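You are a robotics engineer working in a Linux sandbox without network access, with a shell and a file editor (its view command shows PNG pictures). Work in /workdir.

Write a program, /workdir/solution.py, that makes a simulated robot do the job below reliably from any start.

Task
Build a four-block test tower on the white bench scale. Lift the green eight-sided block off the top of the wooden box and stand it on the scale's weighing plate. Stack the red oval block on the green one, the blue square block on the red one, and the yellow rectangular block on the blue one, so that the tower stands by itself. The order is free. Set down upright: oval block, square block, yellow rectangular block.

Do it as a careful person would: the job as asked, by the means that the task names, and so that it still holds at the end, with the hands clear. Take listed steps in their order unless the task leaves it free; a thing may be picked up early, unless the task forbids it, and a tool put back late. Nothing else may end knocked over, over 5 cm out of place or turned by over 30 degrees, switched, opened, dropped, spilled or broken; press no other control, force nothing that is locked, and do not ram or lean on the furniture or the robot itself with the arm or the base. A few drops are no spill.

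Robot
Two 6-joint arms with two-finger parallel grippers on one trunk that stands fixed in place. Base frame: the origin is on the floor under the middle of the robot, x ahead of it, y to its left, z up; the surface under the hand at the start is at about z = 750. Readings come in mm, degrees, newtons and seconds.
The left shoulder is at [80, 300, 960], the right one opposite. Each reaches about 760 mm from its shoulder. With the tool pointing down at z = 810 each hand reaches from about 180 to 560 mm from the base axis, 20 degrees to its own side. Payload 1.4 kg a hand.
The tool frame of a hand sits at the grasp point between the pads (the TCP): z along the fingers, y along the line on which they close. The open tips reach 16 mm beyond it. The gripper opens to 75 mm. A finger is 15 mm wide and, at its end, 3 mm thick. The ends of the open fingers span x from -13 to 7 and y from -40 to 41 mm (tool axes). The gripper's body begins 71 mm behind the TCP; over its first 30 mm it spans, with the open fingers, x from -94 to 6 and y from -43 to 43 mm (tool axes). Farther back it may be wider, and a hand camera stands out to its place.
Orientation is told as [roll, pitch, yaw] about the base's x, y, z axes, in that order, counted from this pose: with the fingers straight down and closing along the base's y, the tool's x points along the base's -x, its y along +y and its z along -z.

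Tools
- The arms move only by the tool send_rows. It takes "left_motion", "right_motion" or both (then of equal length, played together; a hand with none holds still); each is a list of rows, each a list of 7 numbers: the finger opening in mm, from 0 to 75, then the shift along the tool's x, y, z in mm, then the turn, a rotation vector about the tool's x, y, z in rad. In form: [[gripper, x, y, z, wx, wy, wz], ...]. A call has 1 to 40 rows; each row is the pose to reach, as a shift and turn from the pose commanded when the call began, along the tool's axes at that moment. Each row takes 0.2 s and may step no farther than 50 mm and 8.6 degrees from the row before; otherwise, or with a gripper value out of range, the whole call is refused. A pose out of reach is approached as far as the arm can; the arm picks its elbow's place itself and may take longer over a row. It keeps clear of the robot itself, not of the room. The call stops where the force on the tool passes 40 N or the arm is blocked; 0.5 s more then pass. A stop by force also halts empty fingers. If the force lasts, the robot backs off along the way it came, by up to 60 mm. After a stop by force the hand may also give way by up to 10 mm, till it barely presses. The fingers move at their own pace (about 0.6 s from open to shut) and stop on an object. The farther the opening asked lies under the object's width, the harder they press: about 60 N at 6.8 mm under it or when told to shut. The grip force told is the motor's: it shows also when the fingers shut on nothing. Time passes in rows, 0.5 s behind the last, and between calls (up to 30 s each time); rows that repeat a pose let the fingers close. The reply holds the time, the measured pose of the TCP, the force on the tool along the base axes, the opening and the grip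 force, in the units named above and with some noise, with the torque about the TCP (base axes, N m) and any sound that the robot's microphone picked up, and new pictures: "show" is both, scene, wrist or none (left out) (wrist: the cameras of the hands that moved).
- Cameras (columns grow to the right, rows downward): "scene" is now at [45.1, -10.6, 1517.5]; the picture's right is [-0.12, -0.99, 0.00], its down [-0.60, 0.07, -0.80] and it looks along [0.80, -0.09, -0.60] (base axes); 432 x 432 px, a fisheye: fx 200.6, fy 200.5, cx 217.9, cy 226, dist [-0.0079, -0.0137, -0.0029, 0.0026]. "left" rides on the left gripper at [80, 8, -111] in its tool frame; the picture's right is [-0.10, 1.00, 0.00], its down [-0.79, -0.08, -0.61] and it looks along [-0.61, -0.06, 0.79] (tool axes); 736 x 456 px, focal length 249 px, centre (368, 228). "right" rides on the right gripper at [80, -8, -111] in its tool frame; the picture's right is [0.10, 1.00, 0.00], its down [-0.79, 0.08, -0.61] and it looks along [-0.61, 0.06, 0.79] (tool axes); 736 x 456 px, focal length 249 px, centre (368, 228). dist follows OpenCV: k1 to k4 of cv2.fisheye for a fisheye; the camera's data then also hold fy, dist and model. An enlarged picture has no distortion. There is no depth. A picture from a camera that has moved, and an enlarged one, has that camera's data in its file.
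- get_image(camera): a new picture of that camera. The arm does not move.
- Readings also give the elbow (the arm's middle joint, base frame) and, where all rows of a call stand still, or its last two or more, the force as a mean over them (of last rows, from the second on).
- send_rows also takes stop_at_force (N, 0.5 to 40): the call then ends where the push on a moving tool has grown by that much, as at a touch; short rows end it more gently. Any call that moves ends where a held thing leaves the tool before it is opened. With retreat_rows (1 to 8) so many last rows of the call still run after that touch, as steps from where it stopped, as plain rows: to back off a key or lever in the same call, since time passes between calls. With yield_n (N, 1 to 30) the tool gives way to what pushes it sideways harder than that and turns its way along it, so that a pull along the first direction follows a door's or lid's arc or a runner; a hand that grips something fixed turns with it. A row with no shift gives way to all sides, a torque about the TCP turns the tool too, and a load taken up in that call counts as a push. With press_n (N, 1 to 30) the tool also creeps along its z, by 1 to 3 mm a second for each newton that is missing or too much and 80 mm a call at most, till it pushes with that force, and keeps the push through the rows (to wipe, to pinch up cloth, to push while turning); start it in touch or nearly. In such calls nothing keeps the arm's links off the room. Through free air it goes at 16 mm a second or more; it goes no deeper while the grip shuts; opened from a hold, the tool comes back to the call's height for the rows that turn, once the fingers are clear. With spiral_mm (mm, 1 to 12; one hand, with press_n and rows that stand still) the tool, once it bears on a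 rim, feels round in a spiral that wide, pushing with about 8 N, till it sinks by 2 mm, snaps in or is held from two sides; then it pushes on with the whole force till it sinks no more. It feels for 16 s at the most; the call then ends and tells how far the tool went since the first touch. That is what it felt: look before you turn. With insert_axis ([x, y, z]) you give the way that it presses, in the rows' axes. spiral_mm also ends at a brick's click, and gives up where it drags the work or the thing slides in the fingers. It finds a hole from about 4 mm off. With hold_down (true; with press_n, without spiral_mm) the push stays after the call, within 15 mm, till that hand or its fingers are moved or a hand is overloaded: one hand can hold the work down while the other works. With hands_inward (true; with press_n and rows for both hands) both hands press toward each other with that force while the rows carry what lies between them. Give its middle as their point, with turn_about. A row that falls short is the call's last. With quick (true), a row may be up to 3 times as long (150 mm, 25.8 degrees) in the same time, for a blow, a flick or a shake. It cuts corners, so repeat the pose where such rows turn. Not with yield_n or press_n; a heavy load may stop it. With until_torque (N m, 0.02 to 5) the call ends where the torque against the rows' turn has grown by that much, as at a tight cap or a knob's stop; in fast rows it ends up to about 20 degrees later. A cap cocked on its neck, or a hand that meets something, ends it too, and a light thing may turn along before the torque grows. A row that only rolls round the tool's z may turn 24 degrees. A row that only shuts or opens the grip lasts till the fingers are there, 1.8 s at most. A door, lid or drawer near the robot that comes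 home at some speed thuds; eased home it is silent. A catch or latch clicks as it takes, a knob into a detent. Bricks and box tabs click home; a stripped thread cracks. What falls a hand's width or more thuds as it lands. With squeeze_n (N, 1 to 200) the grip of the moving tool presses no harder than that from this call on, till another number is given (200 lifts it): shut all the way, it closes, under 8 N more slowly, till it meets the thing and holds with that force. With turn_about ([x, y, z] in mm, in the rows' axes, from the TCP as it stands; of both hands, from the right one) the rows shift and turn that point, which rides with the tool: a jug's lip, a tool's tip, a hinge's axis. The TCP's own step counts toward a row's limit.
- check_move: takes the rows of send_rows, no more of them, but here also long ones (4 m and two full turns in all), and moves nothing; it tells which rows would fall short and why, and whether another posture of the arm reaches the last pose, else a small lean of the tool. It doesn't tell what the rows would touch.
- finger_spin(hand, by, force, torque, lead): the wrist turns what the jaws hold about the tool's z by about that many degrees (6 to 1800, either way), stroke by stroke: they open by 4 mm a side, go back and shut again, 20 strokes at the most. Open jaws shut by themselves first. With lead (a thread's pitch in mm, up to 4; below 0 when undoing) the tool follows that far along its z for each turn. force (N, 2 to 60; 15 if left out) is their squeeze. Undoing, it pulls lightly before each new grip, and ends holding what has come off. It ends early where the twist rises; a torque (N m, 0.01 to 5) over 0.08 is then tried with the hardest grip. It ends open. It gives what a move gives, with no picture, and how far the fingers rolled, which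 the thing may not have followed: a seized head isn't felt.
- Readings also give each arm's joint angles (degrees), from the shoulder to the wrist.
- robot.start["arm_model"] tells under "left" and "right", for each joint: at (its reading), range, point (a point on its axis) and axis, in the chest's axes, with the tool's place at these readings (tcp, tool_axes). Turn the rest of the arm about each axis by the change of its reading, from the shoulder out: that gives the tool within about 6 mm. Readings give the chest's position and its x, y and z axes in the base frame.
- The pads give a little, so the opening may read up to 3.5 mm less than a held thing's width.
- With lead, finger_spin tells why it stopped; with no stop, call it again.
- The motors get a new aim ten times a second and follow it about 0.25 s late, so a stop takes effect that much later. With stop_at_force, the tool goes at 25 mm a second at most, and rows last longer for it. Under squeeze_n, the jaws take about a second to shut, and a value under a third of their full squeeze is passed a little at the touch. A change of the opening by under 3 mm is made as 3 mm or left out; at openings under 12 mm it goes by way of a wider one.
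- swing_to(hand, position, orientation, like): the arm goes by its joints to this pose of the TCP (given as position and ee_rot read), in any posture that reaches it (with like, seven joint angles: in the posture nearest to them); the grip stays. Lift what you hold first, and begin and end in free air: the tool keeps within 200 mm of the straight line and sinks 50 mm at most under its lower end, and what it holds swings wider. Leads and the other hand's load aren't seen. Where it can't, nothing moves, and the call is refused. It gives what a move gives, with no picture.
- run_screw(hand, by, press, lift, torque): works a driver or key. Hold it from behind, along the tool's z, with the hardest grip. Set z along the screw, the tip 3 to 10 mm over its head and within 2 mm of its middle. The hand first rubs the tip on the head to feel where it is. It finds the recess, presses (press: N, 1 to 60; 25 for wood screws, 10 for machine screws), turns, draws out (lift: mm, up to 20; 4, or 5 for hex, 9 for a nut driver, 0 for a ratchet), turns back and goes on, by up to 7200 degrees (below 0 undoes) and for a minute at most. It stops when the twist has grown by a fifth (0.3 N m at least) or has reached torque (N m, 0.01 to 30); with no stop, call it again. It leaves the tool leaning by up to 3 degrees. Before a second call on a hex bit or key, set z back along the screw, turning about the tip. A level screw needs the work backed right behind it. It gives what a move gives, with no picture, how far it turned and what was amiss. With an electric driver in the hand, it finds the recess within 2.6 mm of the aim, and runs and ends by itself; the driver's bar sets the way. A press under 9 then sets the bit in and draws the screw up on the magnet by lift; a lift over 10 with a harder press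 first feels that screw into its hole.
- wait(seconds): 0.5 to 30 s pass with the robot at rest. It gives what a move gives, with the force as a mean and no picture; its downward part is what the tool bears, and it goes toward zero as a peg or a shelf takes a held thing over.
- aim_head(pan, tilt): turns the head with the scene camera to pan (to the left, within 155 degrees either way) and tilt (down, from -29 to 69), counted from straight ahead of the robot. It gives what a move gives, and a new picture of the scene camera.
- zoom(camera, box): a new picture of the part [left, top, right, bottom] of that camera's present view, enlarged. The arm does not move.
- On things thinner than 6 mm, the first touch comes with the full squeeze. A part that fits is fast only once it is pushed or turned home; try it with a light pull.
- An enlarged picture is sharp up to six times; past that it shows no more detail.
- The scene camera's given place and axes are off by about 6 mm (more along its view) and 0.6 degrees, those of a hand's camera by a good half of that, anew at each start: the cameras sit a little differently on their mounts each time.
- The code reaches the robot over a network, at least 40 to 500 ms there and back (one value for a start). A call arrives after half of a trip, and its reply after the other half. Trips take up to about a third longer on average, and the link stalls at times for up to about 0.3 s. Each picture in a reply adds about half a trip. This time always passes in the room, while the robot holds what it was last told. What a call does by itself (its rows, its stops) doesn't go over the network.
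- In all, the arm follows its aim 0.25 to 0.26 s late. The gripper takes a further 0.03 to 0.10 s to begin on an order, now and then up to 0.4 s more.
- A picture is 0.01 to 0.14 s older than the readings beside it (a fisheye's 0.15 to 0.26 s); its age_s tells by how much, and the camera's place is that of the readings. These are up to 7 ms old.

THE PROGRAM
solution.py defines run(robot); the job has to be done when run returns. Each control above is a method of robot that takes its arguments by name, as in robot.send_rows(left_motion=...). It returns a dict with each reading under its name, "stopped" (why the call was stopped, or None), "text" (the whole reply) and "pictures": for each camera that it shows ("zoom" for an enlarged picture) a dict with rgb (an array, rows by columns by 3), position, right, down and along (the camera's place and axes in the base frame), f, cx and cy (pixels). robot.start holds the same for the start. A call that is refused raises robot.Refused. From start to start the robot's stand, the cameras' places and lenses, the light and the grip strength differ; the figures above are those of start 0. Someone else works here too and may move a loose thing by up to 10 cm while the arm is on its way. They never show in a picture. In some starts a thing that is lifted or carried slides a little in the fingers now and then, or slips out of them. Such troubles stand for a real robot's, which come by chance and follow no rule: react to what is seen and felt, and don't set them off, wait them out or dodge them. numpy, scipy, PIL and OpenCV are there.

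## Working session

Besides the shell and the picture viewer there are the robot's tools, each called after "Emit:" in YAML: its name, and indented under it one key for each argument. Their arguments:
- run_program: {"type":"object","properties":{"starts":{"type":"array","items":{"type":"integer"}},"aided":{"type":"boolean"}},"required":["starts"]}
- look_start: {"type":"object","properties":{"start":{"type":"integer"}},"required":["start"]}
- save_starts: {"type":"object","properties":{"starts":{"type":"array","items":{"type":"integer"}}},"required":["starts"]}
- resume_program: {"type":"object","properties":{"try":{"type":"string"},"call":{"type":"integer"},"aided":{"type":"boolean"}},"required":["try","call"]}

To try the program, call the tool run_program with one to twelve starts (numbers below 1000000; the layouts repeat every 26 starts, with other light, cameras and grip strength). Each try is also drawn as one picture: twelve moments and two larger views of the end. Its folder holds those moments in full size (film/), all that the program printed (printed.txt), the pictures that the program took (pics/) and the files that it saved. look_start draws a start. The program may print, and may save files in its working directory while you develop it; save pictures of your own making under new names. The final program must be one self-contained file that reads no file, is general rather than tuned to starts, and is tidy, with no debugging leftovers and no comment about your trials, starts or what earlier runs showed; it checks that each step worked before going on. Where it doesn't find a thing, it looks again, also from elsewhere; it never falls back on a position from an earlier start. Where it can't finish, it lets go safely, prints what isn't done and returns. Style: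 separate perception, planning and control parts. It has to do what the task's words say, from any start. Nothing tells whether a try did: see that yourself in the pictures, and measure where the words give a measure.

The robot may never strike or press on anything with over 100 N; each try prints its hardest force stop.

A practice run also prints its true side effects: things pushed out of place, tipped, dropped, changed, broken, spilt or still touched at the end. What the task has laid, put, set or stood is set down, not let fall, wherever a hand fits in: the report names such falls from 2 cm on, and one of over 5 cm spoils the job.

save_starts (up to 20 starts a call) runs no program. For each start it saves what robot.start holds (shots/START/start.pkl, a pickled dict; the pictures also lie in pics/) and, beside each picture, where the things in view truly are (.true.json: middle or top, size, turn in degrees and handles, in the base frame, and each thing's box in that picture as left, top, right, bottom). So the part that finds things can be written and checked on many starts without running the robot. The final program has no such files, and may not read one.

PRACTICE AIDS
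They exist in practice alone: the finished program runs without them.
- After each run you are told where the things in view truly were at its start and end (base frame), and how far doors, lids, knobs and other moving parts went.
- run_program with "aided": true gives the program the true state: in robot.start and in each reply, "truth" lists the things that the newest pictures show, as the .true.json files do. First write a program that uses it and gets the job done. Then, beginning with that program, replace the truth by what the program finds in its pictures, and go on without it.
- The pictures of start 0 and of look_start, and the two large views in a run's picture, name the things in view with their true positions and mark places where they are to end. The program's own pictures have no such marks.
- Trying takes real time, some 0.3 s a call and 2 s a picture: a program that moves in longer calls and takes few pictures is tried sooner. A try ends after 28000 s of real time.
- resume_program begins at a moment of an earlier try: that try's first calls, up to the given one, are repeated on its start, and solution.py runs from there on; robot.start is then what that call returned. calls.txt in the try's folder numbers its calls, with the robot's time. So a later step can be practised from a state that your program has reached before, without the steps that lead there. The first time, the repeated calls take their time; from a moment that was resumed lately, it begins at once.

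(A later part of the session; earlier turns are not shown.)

```bash
cd /workdir && cat src/c_planning.py src/d_control.py
```

```text
# ======================================================================
# Planning
# ======================================================================

STANDOFF = 65.0
HOVER = 35.0
TIP_ROOM = 7.0
LEAST_SLACK = np.radians([6, 6, 22, 6, 6, 6])
RELAY_COST = 2.5
YAWS = 24


@dataclass
class Move:
    """A block's journey: the grip is the hand's pose in the block's frame."""
    arm: "Arm"
    kind: Kind
    grip: Pose
    target: Pose
    on_tower: bool
    cost: float


def _hand_spheres():
    """Rows of x, y, z, the finger it rides on (-1, 0, 1), its radius and the room it needs."""
    rows = [[x, side * y, z, side, 0, 3 + 0.11 * (16 - z)]
            for side in (-1, 1) for z in (16, 2, -16, -40, -65)
            for near, far, y in [finger_section(z)] for x in np.linspace(near, far, 2 if z > 0 else 3)]
    rows += [[x, y, -88, 0, 25, 10] for x in (-74, -44, -14) for y in (-25, 25)]
    rows += [[-44, 0, -130, 0, 42, 10], [86, 0, -119, 0, 23, 10], [40, 0, -115, 0, 12, 10]]
    return np.array(rows, float)


HAND_SPHERES = _hand_spheres()
ON_FINGER = np.r_[HAND_SPHERES[:, 3], np.zeros(4)] != 0
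ARM_RADII = np.r_[HAND_SPHERES[:, 4], np.full(4, 45.0)]
ARM_NEEDS = np.r_[HAND_SPHERES[:, 5], np.full(4, 15.0)]


def distances(points, things):
    """How far points are from the table and from each of the things, these taken as boxes."""
    layers = [points[..., 2] - TABLE_Z]
    for kind, pose in things:
        beyond = np.abs(pose.local(points)) - kind.shape.half
        layers.append(np.linalg.norm(np.maximum(beyond, 0), axis=-1) + np.minimum(beyond.max(axis=-1), 0))
    return np.array(layers)


def arm_gaps(arm, joints, opening, things):
    """The gap from each thing to each sphere of the hand and forearm, for rows of joint angles."""
    readings, links = arm.chain.forward(joints)
    spread = np.multiply.outer(np.reshape(opening, (-1, 1)) * HAND_SPHERES[:, 3] / 2, LEFT)
    hand = readings.nudged(arm.error).place(HAND_SPHERES[:, :3] + spread)
    forearm = np.array([[0, 0, 1], [0, 1, 0], [0.3, 0.7, 0], [0.6, 0.4, 0]]) @ links
    return distances(np.concatenate([hand, forearm], axis=1), things) - ARM_RADII


def hand_cost(arm, things, hands, opening):
    """How awkward each pose of the open hand is; infinite where the arm or the room forbids it."""
    joints = arm.joints_for(hands)
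    slack = np.minimum(arm.chain.slack(joints), arm.chain.slack(arm.joints_for(hands.backed(STANDOFF))))
    lean = np.arctan2(-hands.R[..., 2, 0], -hands.R[..., 2, 2]) / DEG
    possible = (slack > LEAST_SLACK).all(axis=-1) & (lean > -45) & (lean < 82)
    cost = np.full(possible.shape, np.inf)
    if possible.any():
        joints, slack, lean, hands = joints[possible], slack[possible], lean[possible], hands[possible]
        room = arm_gaps(arm, joints, np.broadcast_to(opening, possible.shape)[possible], things) / ARM_NEEDS
        crowding = np.maximum(0, 3.5 - np.where(ON_FINGER, 1.5 * room, room).min(axis=-1)) ** 2
        strain = np.maximum(0, 1 - (slack - LEAST_SLACK) / (25 * DEG)) ** 2
        twist = ((joints - arm.chain.home)[:, 4:] / (90 * DEG)) ** 2
        across = np.maximum(0, -np.sign(arm.chain.base[1]) * hands.p[:, 1] - 50) / 100
        cost[possible] = (np.where(room.min(axis=(0, 2)) < 1, np.inf, 0) + 0.5 * crowding.sum(axis=0) + across
                          + 3 * strain.sum(axis=1) + 0.6 * twist.sum(axis=1) + ((lean - 25) / 45) ** 2)
    return cost


def grips_on(kind, R):
    """The grips that close on opposite sides of a block that rests in this orientation."""
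    bearings = circle(max(4, len(kind.flats)))
    axes = (turn_about(UP, bearings)[:, None] @ turn_about(LEFT, circle(72)) @ FINGERS_DOWN).reshape(-1, 3, 3)
    rise = R[2] @ axes
    usable = (np.abs(rise[:, 1]) < 0.5) & (rise[:, 2] < -0.2)
    axes, rise = axes[usable], rise[usable]
    tip_height = kind.shape.extent(-R[2]) + (rise @ FINGERTIPS.T).min(axis=1)
    back = np.maximum(7.0, (TIP_ROOM - tip_height) / -rise[:, 2])
    return Pose(-back[:, None] * axes[..., 2], axes)[back < 18]


def grip_cost(arm, things, kind, poses, grips, on_tower=False):
    """The cost of each grip (columns) on the block in each of the poses (rows).

    On the tower the fingers must lean forward, or the camera cannot see under the block.
    """
    width, hands = kind.width(grips.R[..., 1]), poses[:, None] @ grips
    blind = on_tower & (hands.R[..., 2, 0] > 0)
    turned_over = poses.R[:, None, 2, 2] < -0.5
    return (hand_cost(arm, things, hands, opening_for(width)) + np.where(blind, np.inf, 0)
            + 0.5 * (width / 40) ** 8 + 6 * turned_over)


def resting_poses(kind, points, attitude):
    """The block in this attitude on each of the points, at every yaw."""
    R = turn_about(UP, circle(YAWS)) @ attitude
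    centres = np.reshape(points, (-1, 3)) + UP * kind.shape.extent(-attitude[2])
    return Pose(np.repeat(centres, len(R), axis=0), np.tile(R, (len(centres), 1, 1)))


def tower_poses(kind, scene):
    seat = scene.seat(BLOCKS.index(kind))
    ends = [resting_poses(kind, seat, attitude) for attitude in (np.eye(3), UPSIDE_DOWN)]
    return Pose(np.concatenate([end.p for end in ends]), np.concatenate([end.R for end in ends]))


def cheapest_move(arms, scene, kind, targets, onward, on_tower, mishaps):
    """Each arm's best way to take the block to one of the targets; onward is their further cost.

    After mishaps the costs are stirred, so that the same way is not tried over and over.
    """
    things, moves, stir = scene.things(without=kind), [], np.random.default_rng(mishaps)
    for arm in arms:
        if arm.load is kind:
            grips, pick = stacked([arm.held.inverse()]), np.zeros(1)
        elif any(other.load for other in arms):
            continue
        else:
            grips = grips_on(kind, scene.blocks[kind].R)
            pick = grip_cost(arm, things, kind, stacked([scene.blocks[kind]]), grips)[0]
        usable = np.isfinite(pick)
        if usable.any():
            total = pick[usable] + grip_cost(arm, things, kind, targets, grips[usable], on_tower) + onward[:, None]
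            total += 0.5 * mishaps * (stir.random(total.shape[1]) + stir.random((len(total), 1)))
            target, grip = np.unravel_index(total.argmin(), total.shape)
            moves.append(Move(arm, kind, grips[usable][grip], targets[target], on_tower, total.min()))
    return moves


def onward_cost(arms, scene, kind, poses):
    """The cost of taking the block to the tower from each of the poses, which share one attitude."""
    things, grips, best = scene.things(without=kind), grips_on(kind, poses.R[0]), np.full(len(poses.p), np.inf)
    for arm in arms:
        place = grip_cost(arm, things, kind, tower_poses(kind, scene), grips, True).min(axis=0)
        usable = np.isfinite(place)
        if usable.any():
            best = np.minimum(best, (grip_cost(arm, things, kind, poses, grips[usable]) + place[usable]).min(axis=1))
    return best


def blocks_in_the_way(scene):
    """The blocks that lie where the tower's next one is to go, or on that one."""
    level = len(scene.tower())
    wanted, seat = BLOCKS[level], scene.seat(level)
    return [kind for kind, pose in scene.blocks.items() if kind is not wanted
            and (kind.top_z(pose) > seat[2] + 5 and level_distance(pose.p, seat) < 60
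                 or wanted in scene.blocks and scene.block_on(wanted) is kind)]


def plan_move(arms, scene, mishaps, set_aside):
    """The next move: straight to the tower if that is easy, else to a handier spot on the table."""
    hindering = sorted(blocks_in_the_way(scene), key=lambda kind: -scene.blocks[kind].p[2])
    wanted = BLOCKS[len(scene.tower())]
    kind = ([arm.load for arm in arms if arm.load] + hindering + [wanted])[0]
    bound_for_tower = kind is wanted and not hindering
    moves = []
    if bound_for_tower and not set_aside:
        targets = tower_poses(kind, scene)
        moves += cheapest_move(arms, scene, kind, targets, np.zeros(len(targets.p)), True, mishaps)
    if all(move.cost > RELAY_COST + 1 for move in moves) and len(scene.bare_spots):
        attitudes = [np.eye(3), UPSIDE_DOWN]
        pose = scene.blocks.get(kind) or next(arm.pose @ arm.held for arm in arms if arm.load)
        if abs(pose.R[2, 2]) < 0.7:
            attitudes.append(kind.settled(pose.R))
        for attitude in attitudes:
            spots = scene.bare_spots[:40]
            targets = resting_poses(kind, spots * [1, 1, 0] + UP * TABLE_Z, attitude)
            onward = 20 + np.hypot(targets.p[:, 0], targets.p[:, 1]) / 50
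            if bound_for_tower:
                onward = np.minimum(onward, onward_cost(arms, scene, kind, targets))
            onward += RELAY_COST + np.repeat(np.maximum(0, 75 - spots[:, 2]) / 30, YAWS) ** 2
            moves += cheapest_move(arms, scene, kind, targets, onward, False, mishaps)
    move = min(moves, key=lambda move: move.cost, default=None)
    if move is None or not np.isfinite(move.cost):
        raise Mishap(f"there is no free way to move the {kind.name}")
    return move


def plan_route(arm, scene, goal):
    """Joint angles to pass on the way to a pose, well clear of everything known."""
    def raised(pose, height, pull):
        inward = unit((arm.chain.base - pose.p) * [1, 1, 0])
        return arm.joints_for(pose.shifted(UP * (height - pose.p[2]) + pull * inward))

    def leg_cost(start, end):
        joints = np.linspace(start, end, 16)
        hands = arm.chain.forward(joints)[0].nudged(arm.error)
        gap = arm_gaps(arm, joints, max(arm.width, arm.opening), things).min(axis=(0, 2))
        if arm.load:
            corners = (hands @ arm.held).place(arm.load.shape.corners)
            gap = np.minimum(gap, distances(corners, things).min(axis=(0, 2)))
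            gap = np.minimum(gap, np.maximum(hands.p[:, 0] - scene.front_edge, 15))
        length = np.linalg.norm(np.diff(hands.p, axis=0), axis=1).sum() + 100 * np.abs(end - start).max()
        return 40 + length * (1 + np.mean(np.maximum(0, 42 - gap) ** 2) / 25)

    things, routes = scene.things(), []
    here, there = arm.joints_for(arm.pose), arm.joints_for(goal)
    for rise in (0, 35, 70, 110, 160):
        height = max(arm.pose.p[2], goal.p[2]) + rise
        choices = [[[]] + [[via] for pull in (0, 60, 120) for via in [raised(pose, height, pull)]
                           if (arm.chain.slack(via) > 4 * DEG).all()] for pose in (arm.pose, goal)]
        routes += [first + second + [there] for first, second in itertools.product(*choices)]
    return min(routes, key=lambda route: sum(map(leg_cost, [here] + route, route)))


# ======================================================================
# Control
# ======================================================================

JOINT_PLAY = np.radians([0.22, 0.85, 0.55, 0.4, 0.35, 0.28])
FAST, SLOW, CREEP = 36.0, 14.0, 4.0
SQUEEZE_N = 45


class Arm:
    """One arm with its hand and camera.

    reading: the tool's pose as the motors tell it; error: how the true pose lies from that.
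    load: the sort of block in the hand; held: its pose in the tool's frame.
    play: how far each joint trails its command, going up and going down.
    """

    def __init__(self, robot, side):
        self.robot, self.side, self.chain = robot, side, Chain(robot.start, side)
        self.load = self.held = self.command = None
        self.error, self.calibrated = np.zeros(6), False
        self.play = np.array([JOINT_PLAY, JOINT_PLAY])
        self.opening = FULL_OPENING
        self._take_readings(robot.start)
        self.mount = calibrated_mount(robot.start["pictures"][side], self.reading)

    @property
    def pose(self):
        return self.reading.nudged(self.error)

    def believe(self, pose):
        self.error, self.calibrated = pose.beyond(self.reading), True

    def joints_for(self, pose):
        return self.chain.inverse(pose.nudged(-self.error))

    def eye(self):
        blinds = [(solid, self.pose) for solid in finger_solids(self.width)]
        return Eye(self.robot, self.side, self.robot.start["pictures"][self.side],
                   self.pose @ self.mount, blinds)

    def travel(self, route):
        for joints in route:
            self._move(joints, FAST)

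    def go(self, pose, pace=SLOW, tolerance=2.0):
        """Moves to a pose, and again where friction has left the hand short of it."""
        for _ in range(3):
            self._move(self.joints_for(pose), pace)
            if self.pose.miss(pose) < tolerance:
                break

    def press_to(self, pose):
        """Creeps toward a pose that something may keep the hand from."""
        play = self.play.copy()
        self._move(self.joints_for(pose), CREEP)
        self.play = play

    def relax(self):
        """Takes the push off whatever the hand touches."""
        self._send(stacked([self.reading]))

    def grasp(self, kind, held):
        self.opening = 0.0
        self._send(stacked([self.command]), squeeze_n=SQUEEZE_N)
        if not -5 < self.width - kind.width(held.R[1]) < 3:
            raise Mishap(f"the fingers did not close on the {kind.name}")
        self.load, self.held = kind, held

    def open(self, opening):
        self.load, self.held, self.opening = None, None, float(opening)
        self._find_command()
        self._send(stacked([self.command]))

    def rest(self):
        self._take_readings(self.robot.wait(seconds=1.0))

    def _move(self, goal, pace):
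        """One eased move by the joints; the command leads each joint by its play."""
        self._find_command()
        goal = np.clip(goal, self.chain.limits[:, 0] + 3 * DEG, self.chain.limits[:, 1] - 3 * DEG)
        start = self.chain.inverse(self.reading)
        track = self.chain.forward(np.linspace(start, goal, 9))[0]
        size = 8 * max(max(np.linalg.norm(step[:3]), 300 * np.linalg.norm(step[3:]))
                       for step in (track[k + 1].beyond(track[k]) for k in range(8)))
        count = int(np.ceil(1.5 * size / pace + 1e-6))
        if count > 38:
            self._move((start + goal) / 2, pace)
            return self._move(goal, pace)
        way = np.tanh((goal - start) / (0.15 * DEG))
        lead = way * np.where(way > 0, *self.play)
        time = np.linspace(0, 1, count + 1)[:, None]
        commands = start + lead + (goal - start) * time ** 2 * (3 - 2 * time)
        commands = np.vstack([(self.chain.inverse(self.command) + commands[0]) / 2, commands])
        self._send(self.chain.forward(commands)[0])
        self._learn_play(start, commands[-1])

    def _learn_play(self, start, command):
        now = self.chain.inverse(self.reading)
        for play, way in zip(self.play, (1, -1)):
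            trail = np.clip(way * (command - now), 0.3 * JOINT_PLAY, 1.8 * JOINT_PLAY)
            telling = (way * (now - start) > 0.2 * DEG) | (trail > play)
            play += 0.6 * telling * (trail - play)

    def _send(self, poses, **options):
        steps = self.command.inverse() @ poses
        rows = np.c_[np.full(len(steps.p), self.opening), steps.p, turn_vector(steps.R)]
        try:
            reply = self.robot.send_rows(**{f"{self.side}_motion": rows.tolist()}, **options)
        except self.robot.Refused as refusal:
            raise Mishap(f"the {self.side} arm refused a move: {refusal}") from refusal
        self.command = None if reply["stopped"] else poses[-1]
        self._take_readings(reply)
        if reply["stopped"]:
            raise Mishap(f"the {self.side} arm was stopped: {reply['stopped']}")

    def _find_command(self):
        """Rows count from the commanded pose; where that is unknown, it is set to the reading."""
        if self.command is None:
            self.command = self.reading
            try:
                self._take_readings(self.robot.swing_to(
                    hand=self.side, position=self.reading.p.tolist(), orientation=self.ee_rot, like=self.angles))
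            except self.robot.Refused:
                print(f"the {self.side} arm goes on from its readings")

    def _take_readings(self, reply):
        self.ee_rot, self.angles = (list(map(float, reply[f"{self.side}_{name}"]))
                                    for name in ("ee_rot", "joint angles"))
        R = Rotation.from_euler("xyz", self.ee_rot, degrees=True).as_matrix() @ FINGERS_DOWN
        self.reading = Pose(np.array(reply[f"{self.side}_position"], float), R)
        self.width = float(reply[f"{self.side}_grip_width"])
        if self.load and self.width < 15:
            kind, self.load, self.held = self.load, None, None
            raise Mishap(f"the {kind.name} has slipped from the fingers")
```

```bash
cd /workdir && cat src/e_task.py src/z_dev.py build.sh
```

```text
# ======================================================================
# Task
# ======================================================================

MOST_ROUNDS = 30
MOST_MISHAPS_IN_A_ROW = 6
HEAD_TARGETS = np.array([[540.0, 0.0, TABLE_Z], [540.0, 350.0, TABLE_Z], [540.0, -350.0, TABLE_Z]])


def side_pose(arm, x, y, z, heading_degrees, lean_degrees):
    """A pose given for the left arm, mirrored for the right one."""
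    side = np.sign(arm.chain.base[1])
    return Pose(np.array([x, side * y, z], float), leaning(side * heading_degrees * DEG, lean_degrees * DEG))


class Builder:
    """Surveys the bench, moves one block, and surveys again until the tower stands."""

    def __init__(self, robot):
        self.robot, self.scene = robot, Scene()
        self.arms = [Arm(robot, side) for side in ("left", "right")]
        self.busy = None

    def build(self):
        mishaps = 0
        for _ in range(MOST_ROUNDS):
            try:
                self.clear_away()
                self.look_around()
                if len(self.scene.tower()) == len(BLOCKS):
                    return True
                move = plan_move(self.arms, self.scene, mishaps, self.held() is not None and mishaps > 1)
                if move.arm.load is None:
                    self.pick(move)
                self.place(move)
                mishaps = 0
            except Mishap as mishap:
                print(mishap)
                mishaps += 1
                if mishaps >= MOST_MISHAPS_IN_A_ROW:
                    break
        return False

    def give_up(self):
        """Sets down whatever is held and takes the hands away."""
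        for mishaps in range(3):
            try:
                self.clear_away()
                if self.held() is None:
                    return
                self.place(plan_move(self.arms, self.scene, mishaps, True))
            except Mishap as mishap:
                print(mishap)

    def held(self):
        return next((arm.load for arm in self.arms if arm.load), None)

    def travel(self, arm, goal):
        arm.travel(plan_route(arm, self.scene, goal))

    def clear_away(self):
        """Backs a busy hand off its work and takes both out of the head's view."""
        if self.busy is not None:
            arm = self.busy
            if arm.command is None:
                arm.rest()
            if arm.load is None and arm.opening < 15:
                arm.open(FULL_OPENING)
            self.busy = None
            arm.go(arm.pose.shifted(UP * HOVER) if arm.load else arm.pose.backed(STANDOFF), tolerance=10)
        for arm in self.arms:
            aside = side_pose(arm, 420, 360, 880, 10, 20) if arm.load else side_pose(arm, 320, 420, 930, 20, 15)
            if arm.pose.miss(aside) > 30:
                self.travel(arm, aside)

    def vantages(self):
        """Eyes with an overview each: the head in several directions, then the free hands."""
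        for target in HEAD_TARGETS:
            sight = target - self.robot.start["pictures"]["scene"]["position"]
            picture = self.robot.aim_head(
                pan=float(np.arctan2(sight[1], sight[0]) / DEG),
                tilt=float(np.arcsin(-unit(sight)[2]) / DEG))["pictures"]["scene"]
            eye = Eye(self.robot, "scene", picture, camera_of(picture))
            yield eye, eye.close_up(target, 400)
        for arm in self.arms:
            if arm.load is None:
                self.travel(arm, side_pose(arm, 470, 230, 1030, -15, 20))
                eye = arm.eye()
                yield eye, eye.wide()
                self.clear_away()

    def look_around(self):
        """Surveys the bench afresh, from more places if the next block is not to be seen."""
        scene = Scene()
        for eye, overview in self.vantages():
            survey(eye, overview, scene, self.scene, self.held())
            if scene.scale and scene.box and (self.held() or all(
                    kind in scene.blocks for kind in BLOCKS[:len(scene.tower()) + 1])):
                self.scene = scene
                return self.clear_away()
        missing = [kind.name for kind in (SCALE, BOX, *BLOCKS) if kind not in dict(scene.things())]
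        raise Mishap("not found: " + ", ".join(missing))

    def take_bearing(self, arm, kind, view, screens, first):
        """Corrects the hand's pose by a resting thing; a shift too large for that is the thing's."""
        expected = dict(self.scene.things())[kind]
        seen = sight_resting(view, kind, expected, screens, first).pose
        shift = (seen.p - expected.p) * [1, 1, 0]
        excess = np.linalg.norm(shift) - (12 if arm.calibrated else 25)
        pose = Pose(expected.p + unit(shift) * max(0, excess), kind.settled(seen.R))
        arm.believe(pose @ seen.inverse() @ arm.pose)
        if kind is SCALE:
            self.scene.scale = pose
        else:
            self.scene.blocks[kind] = pose

    def servo(self, arm, goal, look, tolerance):
        """Moves and looks in turn until the hand is at the goal, which each look may change."""
        for _ in range(4):
            if arm.pose.miss(goal()) < tolerance:
                return
            arm.go(goal())
            look()
        if arm.pose.miss(goal()) > 1.6 * tolerance:
            raise Mishap(f"the {arm.side} hand does not get to its place")

    def require_room(self, arm, kind, hand, opening):
        joints = arm.joints_for(hand)[None]
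        room = arm_gaps(arm, joints, opening, self.scene.things(without=kind)) / ARM_NEEDS
        if room.min() < 0.6 or (arm.chain.slack(joints) < LEAST_SLACK / 2).any():
            raise Mishap(f"the {arm.side} hand has no room at the {kind.name}")

    def pick(self, move):
        arm, kind, blocks = move.arm, move.kind, self.scene.blocks
        opening = opening_for(kind.width(move.grip.R[:, 1]))

        def hand(back=0.0, up=0.0):
            return (blocks[kind] @ move.grip).backed(back).shifted(UP * up)

        def look(first=False):
            eye = arm.eye()
            self.take_bearing(arm, kind, eye.close_up(blocks[kind].p, 70 if first else 45), eye.blinds, first)
            self.require_room(arm, kind, hand(), opening)

        arm.open(opening)
        self.travel(arm, hand(STANDOFF, 15))
        look(first=True)
        self.servo(arm, lambda: hand(STANDOFF, 15), look, 8)
        self.busy = arm
        self.servo(arm, lambda: hand(32), look, 4)
        self.servo(arm, hand, look, 3)
        arm.grasp(kind, arm.pose.inverse() @ blocks[kind])
        del blocks[kind]
        arm.go(arm.pose.shifted(UP * HOVER), tolerance=6)
        self.busy = None

    def place(self, move):
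        arm, kind, level = move.arm, move.kind, BLOCKS.index(move.kind)
        opening = opening_for(kind.width(arm.held.R[1]))
        support = (SCALE, *BLOCKS)[level]

        def hand(gap=0.0):
            place = self.scene.seat(level) + UP * BLOCK_HEIGHT / 2 if move.on_tower else move.target.p
            return Pose(place + UP * gap, move.target.R) @ arm.held.inverse()

        def look(first=False):
            eye, load = arm.eye(), arm.pose @ arm.held
            both = move.on_tower and support is not SCALE
            focus = (load.p + self.scene.blocks[support].p) / 2 if both else load.p
            view = eye.close_up(focus, 45 + np.linalg.norm(focus - load.p) + 15 * (first and both))
            held = sight_held(view, kind, arm.pose, arm.held, eye.blinds)
            if held is None and move.on_tower:
                raise Mishap(f"the {kind.name} is not to be seen between the fingers")
            arm.held = held or arm.held
            if move.on_tower:
                screens = eye.blinds + [(kind.shape, arm.pose @ arm.held)]
                self.take_bearing(arm, support, view if both else eye.wide(), screens, first)
            self.require_room(arm, kind, hand(), opening)

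        self.travel(arm, hand(HOVER))
        look(first=True)
        self.servo(arm, lambda: hand(HOVER), look, 8)
        self.busy = arm
        self.servo(arm, lambda: hand(14), look, 4)
        if move.on_tower:
            self.servo(arm, lambda: hand(4), look, 2.5)
            self.seat_on_tower(arm, hand, look)
        else:
            self.seat_on_table(arm, hand)
        placed = arm.pose @ arm.held
        arm.open(opening)
        self.scene.blocks[kind] = Pose(placed.p, kind.settled(placed.R))

    def seat_on_tower(self, arm, hand, look):
        """Lowers the block until the camera sees it on its support, or that keeps the hand back."""
        kind = arm.load
        for depth in (1.0, 2.0, 3.5):
            goal = hand(-depth)
            arm.press_to(goal)
            kept_back = arm.pose.p[2] - goal.p[2] > 3
            look()
            block, seat = arm.pose @ arm.held, self.scene.seat(BLOCKS.index(kind))
            if level_distance(block.p, seat) > 4.5:
                break
            if kind.foot_z(block) - seat[2] < (3.0 if kept_back else 1.0):
                return
        raise Mishap(f"the {kind.name} did not come to stand in its place")

    def seat_on_table(self, arm, hand):
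        """Lowers the block until the table keeps the hand from following."""
        for depth in (0, 5, 10, 15, 20, 25):
            arm.press_to(hand(-depth))
            if depth and arm.pose.p[2] - hand(-depth).p[2] > 4:
                break
        arm.relax()


def run(robot):
    builder = Builder(robot)
    if builder.build():
        print("The tower stands: green, red, blue and yellow on the scale.")
    else:
        builder.give_up()
        built = builder.scene.tower() if builder.scene.scale else []
        print("Not done: " + ", ".join(kind.name for kind in BLOCKS if kind not in built) + " not stacked.")


# ---- development tail ----
import pickle as _pk, traceback as _tb
np.set_printoptions(suppress=True, precision=1, linewidth=200)
_L = []; _CROPS = []; _CALLS = []; _ST = {'t': 0.0, 'truth': {}}
_NM = {'octagon block': GREEN, 'oval block': RED, 'square block': BLUE, 'rectangle block': YELLOW, 'bench scale': SCALE, 'shape sorter box': BOX}
def _log(*a): _L.append('%3d %5.1f ' % (len(_CALLS), _ST['t']) + ' '.join(str(x) for x in a))
def _d(v): return np.asarray(v) / [1, 1, 1, DEG, DEG, DEG]
def _strip(r):
    return {**r, 'pictures': {k: {a: b for a, b in p.items() if a != 'rgb'} for k, p in (r.get('pictures') or {}).items()}}
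class _Rec:
    def __init__(s, robot): s.r = robot; s.start = robot.start; s.Refused = robot.Refused
    def __getattr__(s, name):
        def call(**kw):
            r = getattr(s.r, name)(**kw)
            _CALLS.append((name, kw, _strip(r))); _ST['t'] = r.get('clock', _ST['t'])
            for t in r.get('truth') or []:
                if t['name'] in _NM: _ST['truth'][_NM[t['name']]] = t
            if r.get('stopped'): _log('STOPPED', r['stopped'], r['text'][:300])
            if 'sound' in r.get('text', '') or 'heard' in r.get('text', ''): _log('SOUND', [l for l in r['text'].split('\n') if 'sound' in l or 'heard' in l])
            return r
        return call
def _tr(kind):
    t = _ST['truth'].get(kind)
    return '' if t is None else 'TRUE %s y%s t%s' % (t['centre'], t['yaw'], t['tilt'])
def _crop(view, kind, pose, screens, label):
    im = view.rgb.astype(np.uint8)[:, :, ::-1].copy()
    if pose is not None:
        e = trace_edges(view, kind, pose, screens); u = view.project(pose.p)
        r = int(np.clip(1.9 * kind.shape.half.max() * view.pixels_per_mm(pose.p), 30, 400)); k = 110 / r
        im = cv2.warpAffine(im, np.array([[k, 0, 110 - k * u[0]], [0, k, 110 - k * u[1]]]), (220, 220))
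        for p, o in zip((e.pixels - u) * k + 110, e.outline):
            cv2.circle(im, (int(round(p[0])), int(round(p[1]))), 0, (255, 0, 255) if o else (255, 255, 0), -1)
    else: im = cv2.resize(im, (220, 220))
    cv2.putText(im, label, (2, 12), 0, 0.42, (0, 0, 0), 3); cv2.putText(im, label, (2, 12), 0, 0.42, (255, 255, 255), 1)
    _CROPS.append((label, im))
_search = search
def search(view, kind, guesses, reach, stiffness, screens=(), sizes=(1.0,)):
    r = _search(view, kind, guesses, reach, stiffness, screens, sizes)
    who = __import__('sys')._getframe(1).f_code.co_name
    if who.startswith('sight'):
        _log('  ', who, kind.colour, 'q %.2f t %.2f' % (r.quality, r.tint), 'd', _d(r.pose.beyond(guesses[0])))
    elif guesses: _ST.setdefault('q', []).append('%s%s%.0f/%.0f' % (kind.colour[:2], '^' if who == 'find_tower' else '', 100 * r.quality, 100 * r.tint))
    if who.startswith('sight') or who == 'find_tower': _crop(view, kind, r.pose, screens, '%d %s %.2f' % (len(_CALLS), who[5:], r.quality))
    return r
_move0 = Arm._move
def _move(self, goal, pace):
    _move0(self, goal, pace)
    want = self.chain.forward(goal)[0]
    _log('  move', self.side[0], pace, self.pose.p.round(), 'off', _d(self.reading.beyond(want)), 'w', self.width, 'F', _CALLS[-1][2].get(self.side + '_ft_force'), _tr(self.load) if self.load else '')
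Arm._move = _move
_plan = plan_move
def _desc(h): return '%s hd %.0f lean %.0f' % (h.p.round(), np.degrees(np.arctan2(-h.R[0, 1], h.R[1, 1])), np.degrees(np.arctan2(-h.R[2, 0], -h.R[2, 2])))
def plan_move(arms, scene, *a):
    m = _plan(arms, scene, *a)
    _log('PLAN', m.kind.colour, m.arm.side, 'tower' if m.on_tower else 'relay', '%.1f' % m.cost, _desc(scene.blocks[m.kind] @ m.grip) if m.kind in scene.blocks else 'held', '->', _desc(m.target @ m.grip), 'err', _d(m.arm.error))
    return m
_survey = survey
def survey(eye, overview, scene, last, held):
    _ST['q'] = []
    _survey(eye, overview, scene, last, held)
    _log('SURVEY', eye.name, ' '.join(_ST['q']))
    _log('   seen', '; '.join('%s %s%s' % (k.colour, p.p.round(1), '' if is_upright(p) else ' lying') for k, p in scene.things()), 'tower', len(scene.tower()) if scene.scale else None)
    if _ST['truth']: _log('   true', '; '.join(k.colour + _tr(k)[4:] for k in _ST['truth']))
_open = Arm.open
def _open1(self, opening):
    kind = self.load
    if kind: _log('RELEASE', kind.colour, (self.pose @ self.held).p, 'tilt %.1f' % np.degrees(np.arccos(min(1, abs((self.pose @ self.held).R[2, 2])))), _tr(kind), 'play', self.play.ravel() / DEG)
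    _open(self, opening)
    if kind: _log('   after', self.pose.p)
Arm.open = _open1
_grasp = Arm.grasp
def _grasp1(self, kind, held):
    try: _grasp(self, kind, held)
    finally: _log('GRASP', kind.colour, 'w', self.width, 'N', _CALLS[-1][2].get(self.side + '_gripper_force'), 'held', held.p, 'err', _d(self.error))
Arm.grasp = _grasp1
_print = print
def print(*a, **k):
    if 'file' in k: return _print(*a, **k)
    _log('PRINT', *a); _print(*a, **k)
_run = run
def run(robot):
    try: _run(_Rec(robot))
    except Exception:
        _log('CRASH', _tb.format_exc()); _print(_tb.format_exc()[-600:])
    finally:
        open('log.txt', 'w').write('\n'.join(_L) + '\n')
        _pk.dump((_strip(robot.start), _CALLS), open('calls.pkl', 'wb'))
        if _CROPS:
            n = 10; M = np.zeros((-(-len(_CROPS) // n) * 220, n * 220, 3), np.uint8)
            for k, (_, im) in enumerate(_CROPS): M[k // n * 220:k // n * 220 + 220, k % n * 220:k % n * 220 + 220] = im
            cv2.imwrite('fits.jpg', M, [1, 92])
#!/bin/bash
cd /workdir
if [ "$1" = final ]; then cat src/[a-y]_*.py > solution.py; else cat src/[a-z]_*.py > solution.py; fi
python -c "import ast;ast.parse(open('solution.py').read())" && wc -l solution.py
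```

Emit:
run_program:
  starts: [0,1,2,3]
  aided: true

```text
start 0: the program ran to its end; ended at 367 s after 224 calls; force stops 0; side effects: none; picture: runs/006_start0/film.png
truly, at the start (base frame, mm): octagon block middle [594.0, 47.0, 913.0], turned -90.0 degrees; bench scale pan top [588.0, -150.0, 768.0], turned -90.0 degrees; oval block middle [550.0, 250.0, 770.0], turned -90.0 degrees; square block middle [430.0, 10.0, 764.0], turned -90.0 degrees; rectangle block middle [450.0, 200.0, 770.0], turned -90.0 degrees; sliding lid middle [602.0, 151.0, 829.0], slid to -0.0 (shut 0.0, open 120.0); bench scale middle [570.0, -150.0, 759.0], turned -90.0 degrees; clover block middle [580.0, 88.0, 814.0], turned -4.0 degrees; hexagon block middle [575.0, 92.0, 776.0], turned -70.0 degrees; shape sorter box middle [618.0, 92.0, 821.0], turned -74.0 degrees; diamond block middle [587.0, 39.0, 819.0], turned -40.0 degrees; round peg middle [535.0, -590.0, 784.0], turned -90.0 degrees; mobile phone middle [727.0, -395.0, 754.0], turned -94.0 degrees; square peg middle [535.0, -640.0, 784.0], turned -90.0 degrees; sorting tray middle [500.0, -650.0, 762.0], turned -90.0 degrees; hexagonal peg middle [535.0, -690.0, 784.0], turned -90.0 degrees
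truly, at the end (base frame, mm): octagon block middle [588.0, -151.0, 788.0], turned -76.0 degrees; bench scale pan top [588.0, -150.0, 768.0], turned -90.0 degrees; oval block middle [590.0, -151.0, 828.0], turned -75.0 degrees; square block middle [592.0, -150.0, 868.0], turned 105.0 degrees; rectangle block middle [595.0, -150.0, 908.0], turned -75.0 degrees; bench scale tare button middle [484.0, -205.0, 769.0], slid to -0.0 (shut 0.0, open 2.0); square peg middle [535.0, -640.0, 784.0], turned -90.0 degrees; sorting tray middle [500.0, -650.0, 762.0], turned -90.0 degrees; hexagonal peg middle [535.0, -690.0, 784.0], turned -90.0 degrees; bench scale middle [570.0, -150.0, 759.0], turned -90.0 degrees; sliding lid middle [602.0, 151.0, 829.0], slid to -0.0 (shut 0.0, open 120.0); mobile phone middle [727.0, -395.0, 754.0], turned -94.0 degrees; clover block middle [580.0, 88.0, 814.0], turned -4.0 degrees; hexagon block middle [575.0, 92.0, 776.0], turned -70.0 degrees
truly, parts that move: sliding lid slides from 0 (shut) to 120 (open) mm: -0 at the start, -0 to -0 on the way, -0 at the end; bench scale tare button slides from 0 (shut) to 2 (open) mm: -0 at the start, -0 to -0 on the way, -0 at the end
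The tower stands: green, red, blue and yellow on the scale.

start 1: the program ran to its end; ended at 366 s after 202 calls; force stops 0; side effects: none; picture: runs/006_start1/film.png
truly, at the start (base frame, mm): octagon block middle [544.0, 47.0, 913.0], turned -90.0 degrees; bench scale pan top [538.0, -150.0, 768.0], turned -90.0 degrees; oval block middle [500.0, 250.0, 770.0], turned -90.0 degrees; square block middle [380.0, 10.0, 764.0], turned -90.0 degrees; rectangle block middle [400.0, 200.0, 770.0], turned -90.0 degrees; bench scale tare button middle [434.0, -205.0, 769.0], slid to -0.0 (shut 0.0, open 2.0); sliding lid middle [552.0, 151.0, 829.0], slid to -0.0 (shut 0.0, open 120.0); bench scale middle [520.0, -150.0, 759.0], turned -90.0 degrees; clover block middle [530.0, 88.0, 814.0], turned -4.0 degrees; hexagon block middle [525.0, 92.0, 776.0], turned -70.0 degrees; shape sorter box middle [568.0, 92.0, 821.0], turned -74.0 degrees; diamond block middle [537.0, 39.0, 819.0], turned -40.0 degrees; round peg middle [485.0, -590.0, 784.0], turned -90.0 degrees; mobile phone middle [677.0, -395.0, 754.0], turned -94.0 degrees; square peg middle [485.0, -640.0, 784.0], turned -90.0 degrees; sorting tray middle [450.0, -650.0, 762.0], turned -90.0 degrees
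truly, at the end (base frame, mm): octagon block middle [540.0, -149.0, 788.0], turned -133.0 degrees; bench scale pan top [538.0, -150.0, 768.0], turned -90.0 degrees; oval block middle [541.0, -150.0, 828.0], turned -75.0 degrees; square block middle [540.0, -152.0, 868.0], turned 136.0 degrees; rectangle block middle [538.0, -153.0, 908.0], turned -165.0 degrees; round peg middle [485.0, -590.0, 784.0], turned -90.0 degrees; bench scale tare button middle [434.0, -205.0, 769.0], slid to -0.0 (shut 0.0, open 2.0); square peg middle [485.0, -640.0, 784.0], turned -90.0 degrees; sorting tray middle [450.0, -650.0, 762.0], turned -90.0 degrees; hexagonal peg middle [485.0, -690.0, 784.0], turned -90.0 degrees; bench scale middle [520.0, -150.0, 759.0], turned -90.0 degrees; sliding lid middle [552.0, 151.0, 829.0], slid to -0.0 (shut 0.0, open 120.0); mobile phone middle [677.0, -395.0, 754.0], turned -94.0 degrees; clover block middle [530.0, 88.0, 814.0], turned -4.0 degrees; hexagon block middle [525.0, 92.0, 776.0], turned -70.0 degrees; shape sorter box middle [568.0, 92.0, 821.0], turned -74.0 degrees
truly, parts that move: bench scale tare button slides from 0 (shut) to 2 (open) mm: -0 at the start, -0 to -0 on the way, -0 at the end; sliding lid slides from 0 (shut) to 120 (open) mm: -0 at the start, -0 to -0 on the way, -0 at the end
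The tower stands: green, red, blue and yellow on the scale.

start 2: the program ran to its end; ended at 364 s after 225 calls; force stops 0; side effects: none; picture: runs/006_start2/film.png
truly, at the start (base frame, mm): octagon block middle [544.0, -53.0, 913.0], turned -90.0 degrees; bench scale pan top [538.0, -250.0, 768.0], turned -90.0 degrees; oval block middle [500.0, 150.0, 770.0], turned -90.0 degrees; square block middle [380.0, -90.0, 764.0], turned -90.0 degrees; rectangle block middle [400.0, 100.0, 770.0], turned -90.0 degrees; bench scale tare button middle [434.0, -305.0, 769.0], slid to -0.0 (shut 0.0, open 2.0); bench scale middle [520.0, -250.0, 759.0], turned -90.0 degrees; diamond block middle [537.0, -61.0, 819.0], turned -40.0 degrees; network plug middle [672.0, 347.0, 776.0], turned -100.0 degrees; sliding lid middle [552.0, 51.0, 829.0], slid to -0.0 (shut 0.0, open 120.0); round power plug middle [668.0, 371.0, 771.0], turned -100.0 degrees; clover block middle [530.0, -12.0, 814.0], turned -4.0 degrees; star block middle [581.0, -47.0, 779.0], turned -59.0 degrees; shape sorter box middle [568.0, -8.0, 821.0], turned -74.0 degrees; hexagon block middle [525.0, -8.0, 776.0], turned -70.0 degrees; trapezoid block middle [598.0, 40.0, 779.0], turned 106.0 degrees
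truly, at the end (base frame, mm): octagon block middle [537.0, -249.0, 788.0], turned -132.0 degrees; bench scale pan top [538.0, -250.0, 768.0], turned -90.0 degrees; oval block middle [540.0, -249.0, 828.0], turned -89.0 degrees; square block middle [542.0, -249.0, 868.0], turned 137.0 degrees; rectangle block middle [544.0, -249.0, 908.0], turned -89.0 degrees; bench scale tare button middle [434.0, -305.0, 769.0], slid to -0.0 (shut 0.0, open 2.0); bench scale middle [520.0, -250.0, 759.0], turned -90.0 degrees; round peg middle [485.0, -690.0, 784.0], turned -90.0 degrees; square peg middle [485.0, -740.0, 784.0], turned -90.0 degrees; sorting tray middle [450.0, -750.0, 762.0], turned -90.0 degrees; round power plug middle [668.0, 371.0, 771.0], turned -100.0 degrees; network plug middle [672.0, 347.0, 776.0], turned -100.0 degrees; mobile phone middle [677.0, -495.0, 754.0], turned -94.0 degrees; hexagonal peg middle [485.0, -790.0, 784.0], turned -90.0 degrees; diamond block middle [537.0, -61.0, 819.0], turned -40.0 degrees
truly, parts that move: bench scale tare button slides from 0 (shut) to 2 (open) mm: -0 at the start, -0 to -0 on the way, -0 at the end; sliding lid slides from 0 (shut) to 120 (open) mm: -0 at the start, -0 to -0 on the way, -0 at the end
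the red oval block is not where it was expected
The tower stands: green, red, blue and yellow on the scale.

start 3: the program ran to its end; ended at 300 s after 220 calls; force stops 0; side effects: none; picture: runs/006_start3/film.png
truly, at the start (base frame, mm): octagon block middle [544.0, -3.0, 913.0], turned -90.0 degrees; bench scale pan top [538.0, -200.0, 768.0], turned -90.0 degrees; oval block middle [500.0, 200.0, 770.0], turned -90.0 degrees; square block middle [380.0, -40.0, 764.0], turned -90.0 degrees; rectangle block middle [400.0, 150.0, 770.0], turned -90.0 degrees; bench scale tare button middle [434.0, -255.0, 769.0], slid to -0.0 (shut 0.0, open 2.0); bench scale middle [520.0, -200.0, 759.0], turned -90.0 degrees; sliding lid middle [552.0, 101.0, 829.0], slid to -0.0 (shut 0.0, open 120.0); clover block middle [530.0, 38.0, 814.0], turned -4.0 degrees; hexagon block middle [525.0, 42.0, 776.0], turned -70.0 degrees; diamond block middle [537.0, -11.0, 819.0], turned -40.0 degrees; shape sorter box middle [568.0, 42.0, 821.0], turned -74.0 degrees; mobile phone middle [677.0, -445.0, 754.0], turned -94.0 degrees; round peg middle [485.0, -640.0, 784.0], turned -90.0 degrees; sorting tray middle [450.0, -700.0, 762.0], turned -90.0 degrees; power lead middle [814.0, 263.0, 746.0]
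truly, at the end (base frame, mm): octagon block middle [538.0, -199.0, 788.0], turned -116.0 degrees; bench scale pan top [538.0, -200.0, 768.0], turned -90.0 degrees; oval block middle [541.0, -198.0, 828.0], turned -73.0 degrees; square block middle [539.0, -201.0, 868.0], turned 137.0 degrees; rectangle block middle [541.0, -201.0, 908.0], turned -73.0 degrees; bench scale tare button middle [434.0, -255.0, 769.0], slid to -0.0 (shut 0.0, open 2.0); round peg middle [485.0, -640.0, 784.0], turned -90.0 degrees; bench scale middle [520.0, -200.0, 759.0], turned -90.0 degrees; square peg middle [485.0, -690.0, 784.0], turned -90.0 degrees; sorting tray middle [450.0, -700.0, 762.0], turned -90.0 degrees; mobile phone middle [677.0, -445.0, 754.0], turned -94.0 degrees; sliding lid middle [552.0, 101.0, 829.0], slid to -0.0 (shut 0.0, open 120.0); hexagonal peg middle [485.0, -740.0, 784.0], turned -90.0 degrees
truly, parts that move: bench scale tare button slides from 0 (shut) to 2 (open) mm: -0 at the start, -0 to -0 on the way, -0 at the end; sliding lid slides from 0 (shut) to 120 (open) mm: -0 at the start, -0 to -0 on the way, -0 at the end
The tower stands: green, red, blue and yellow on the scale.
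```

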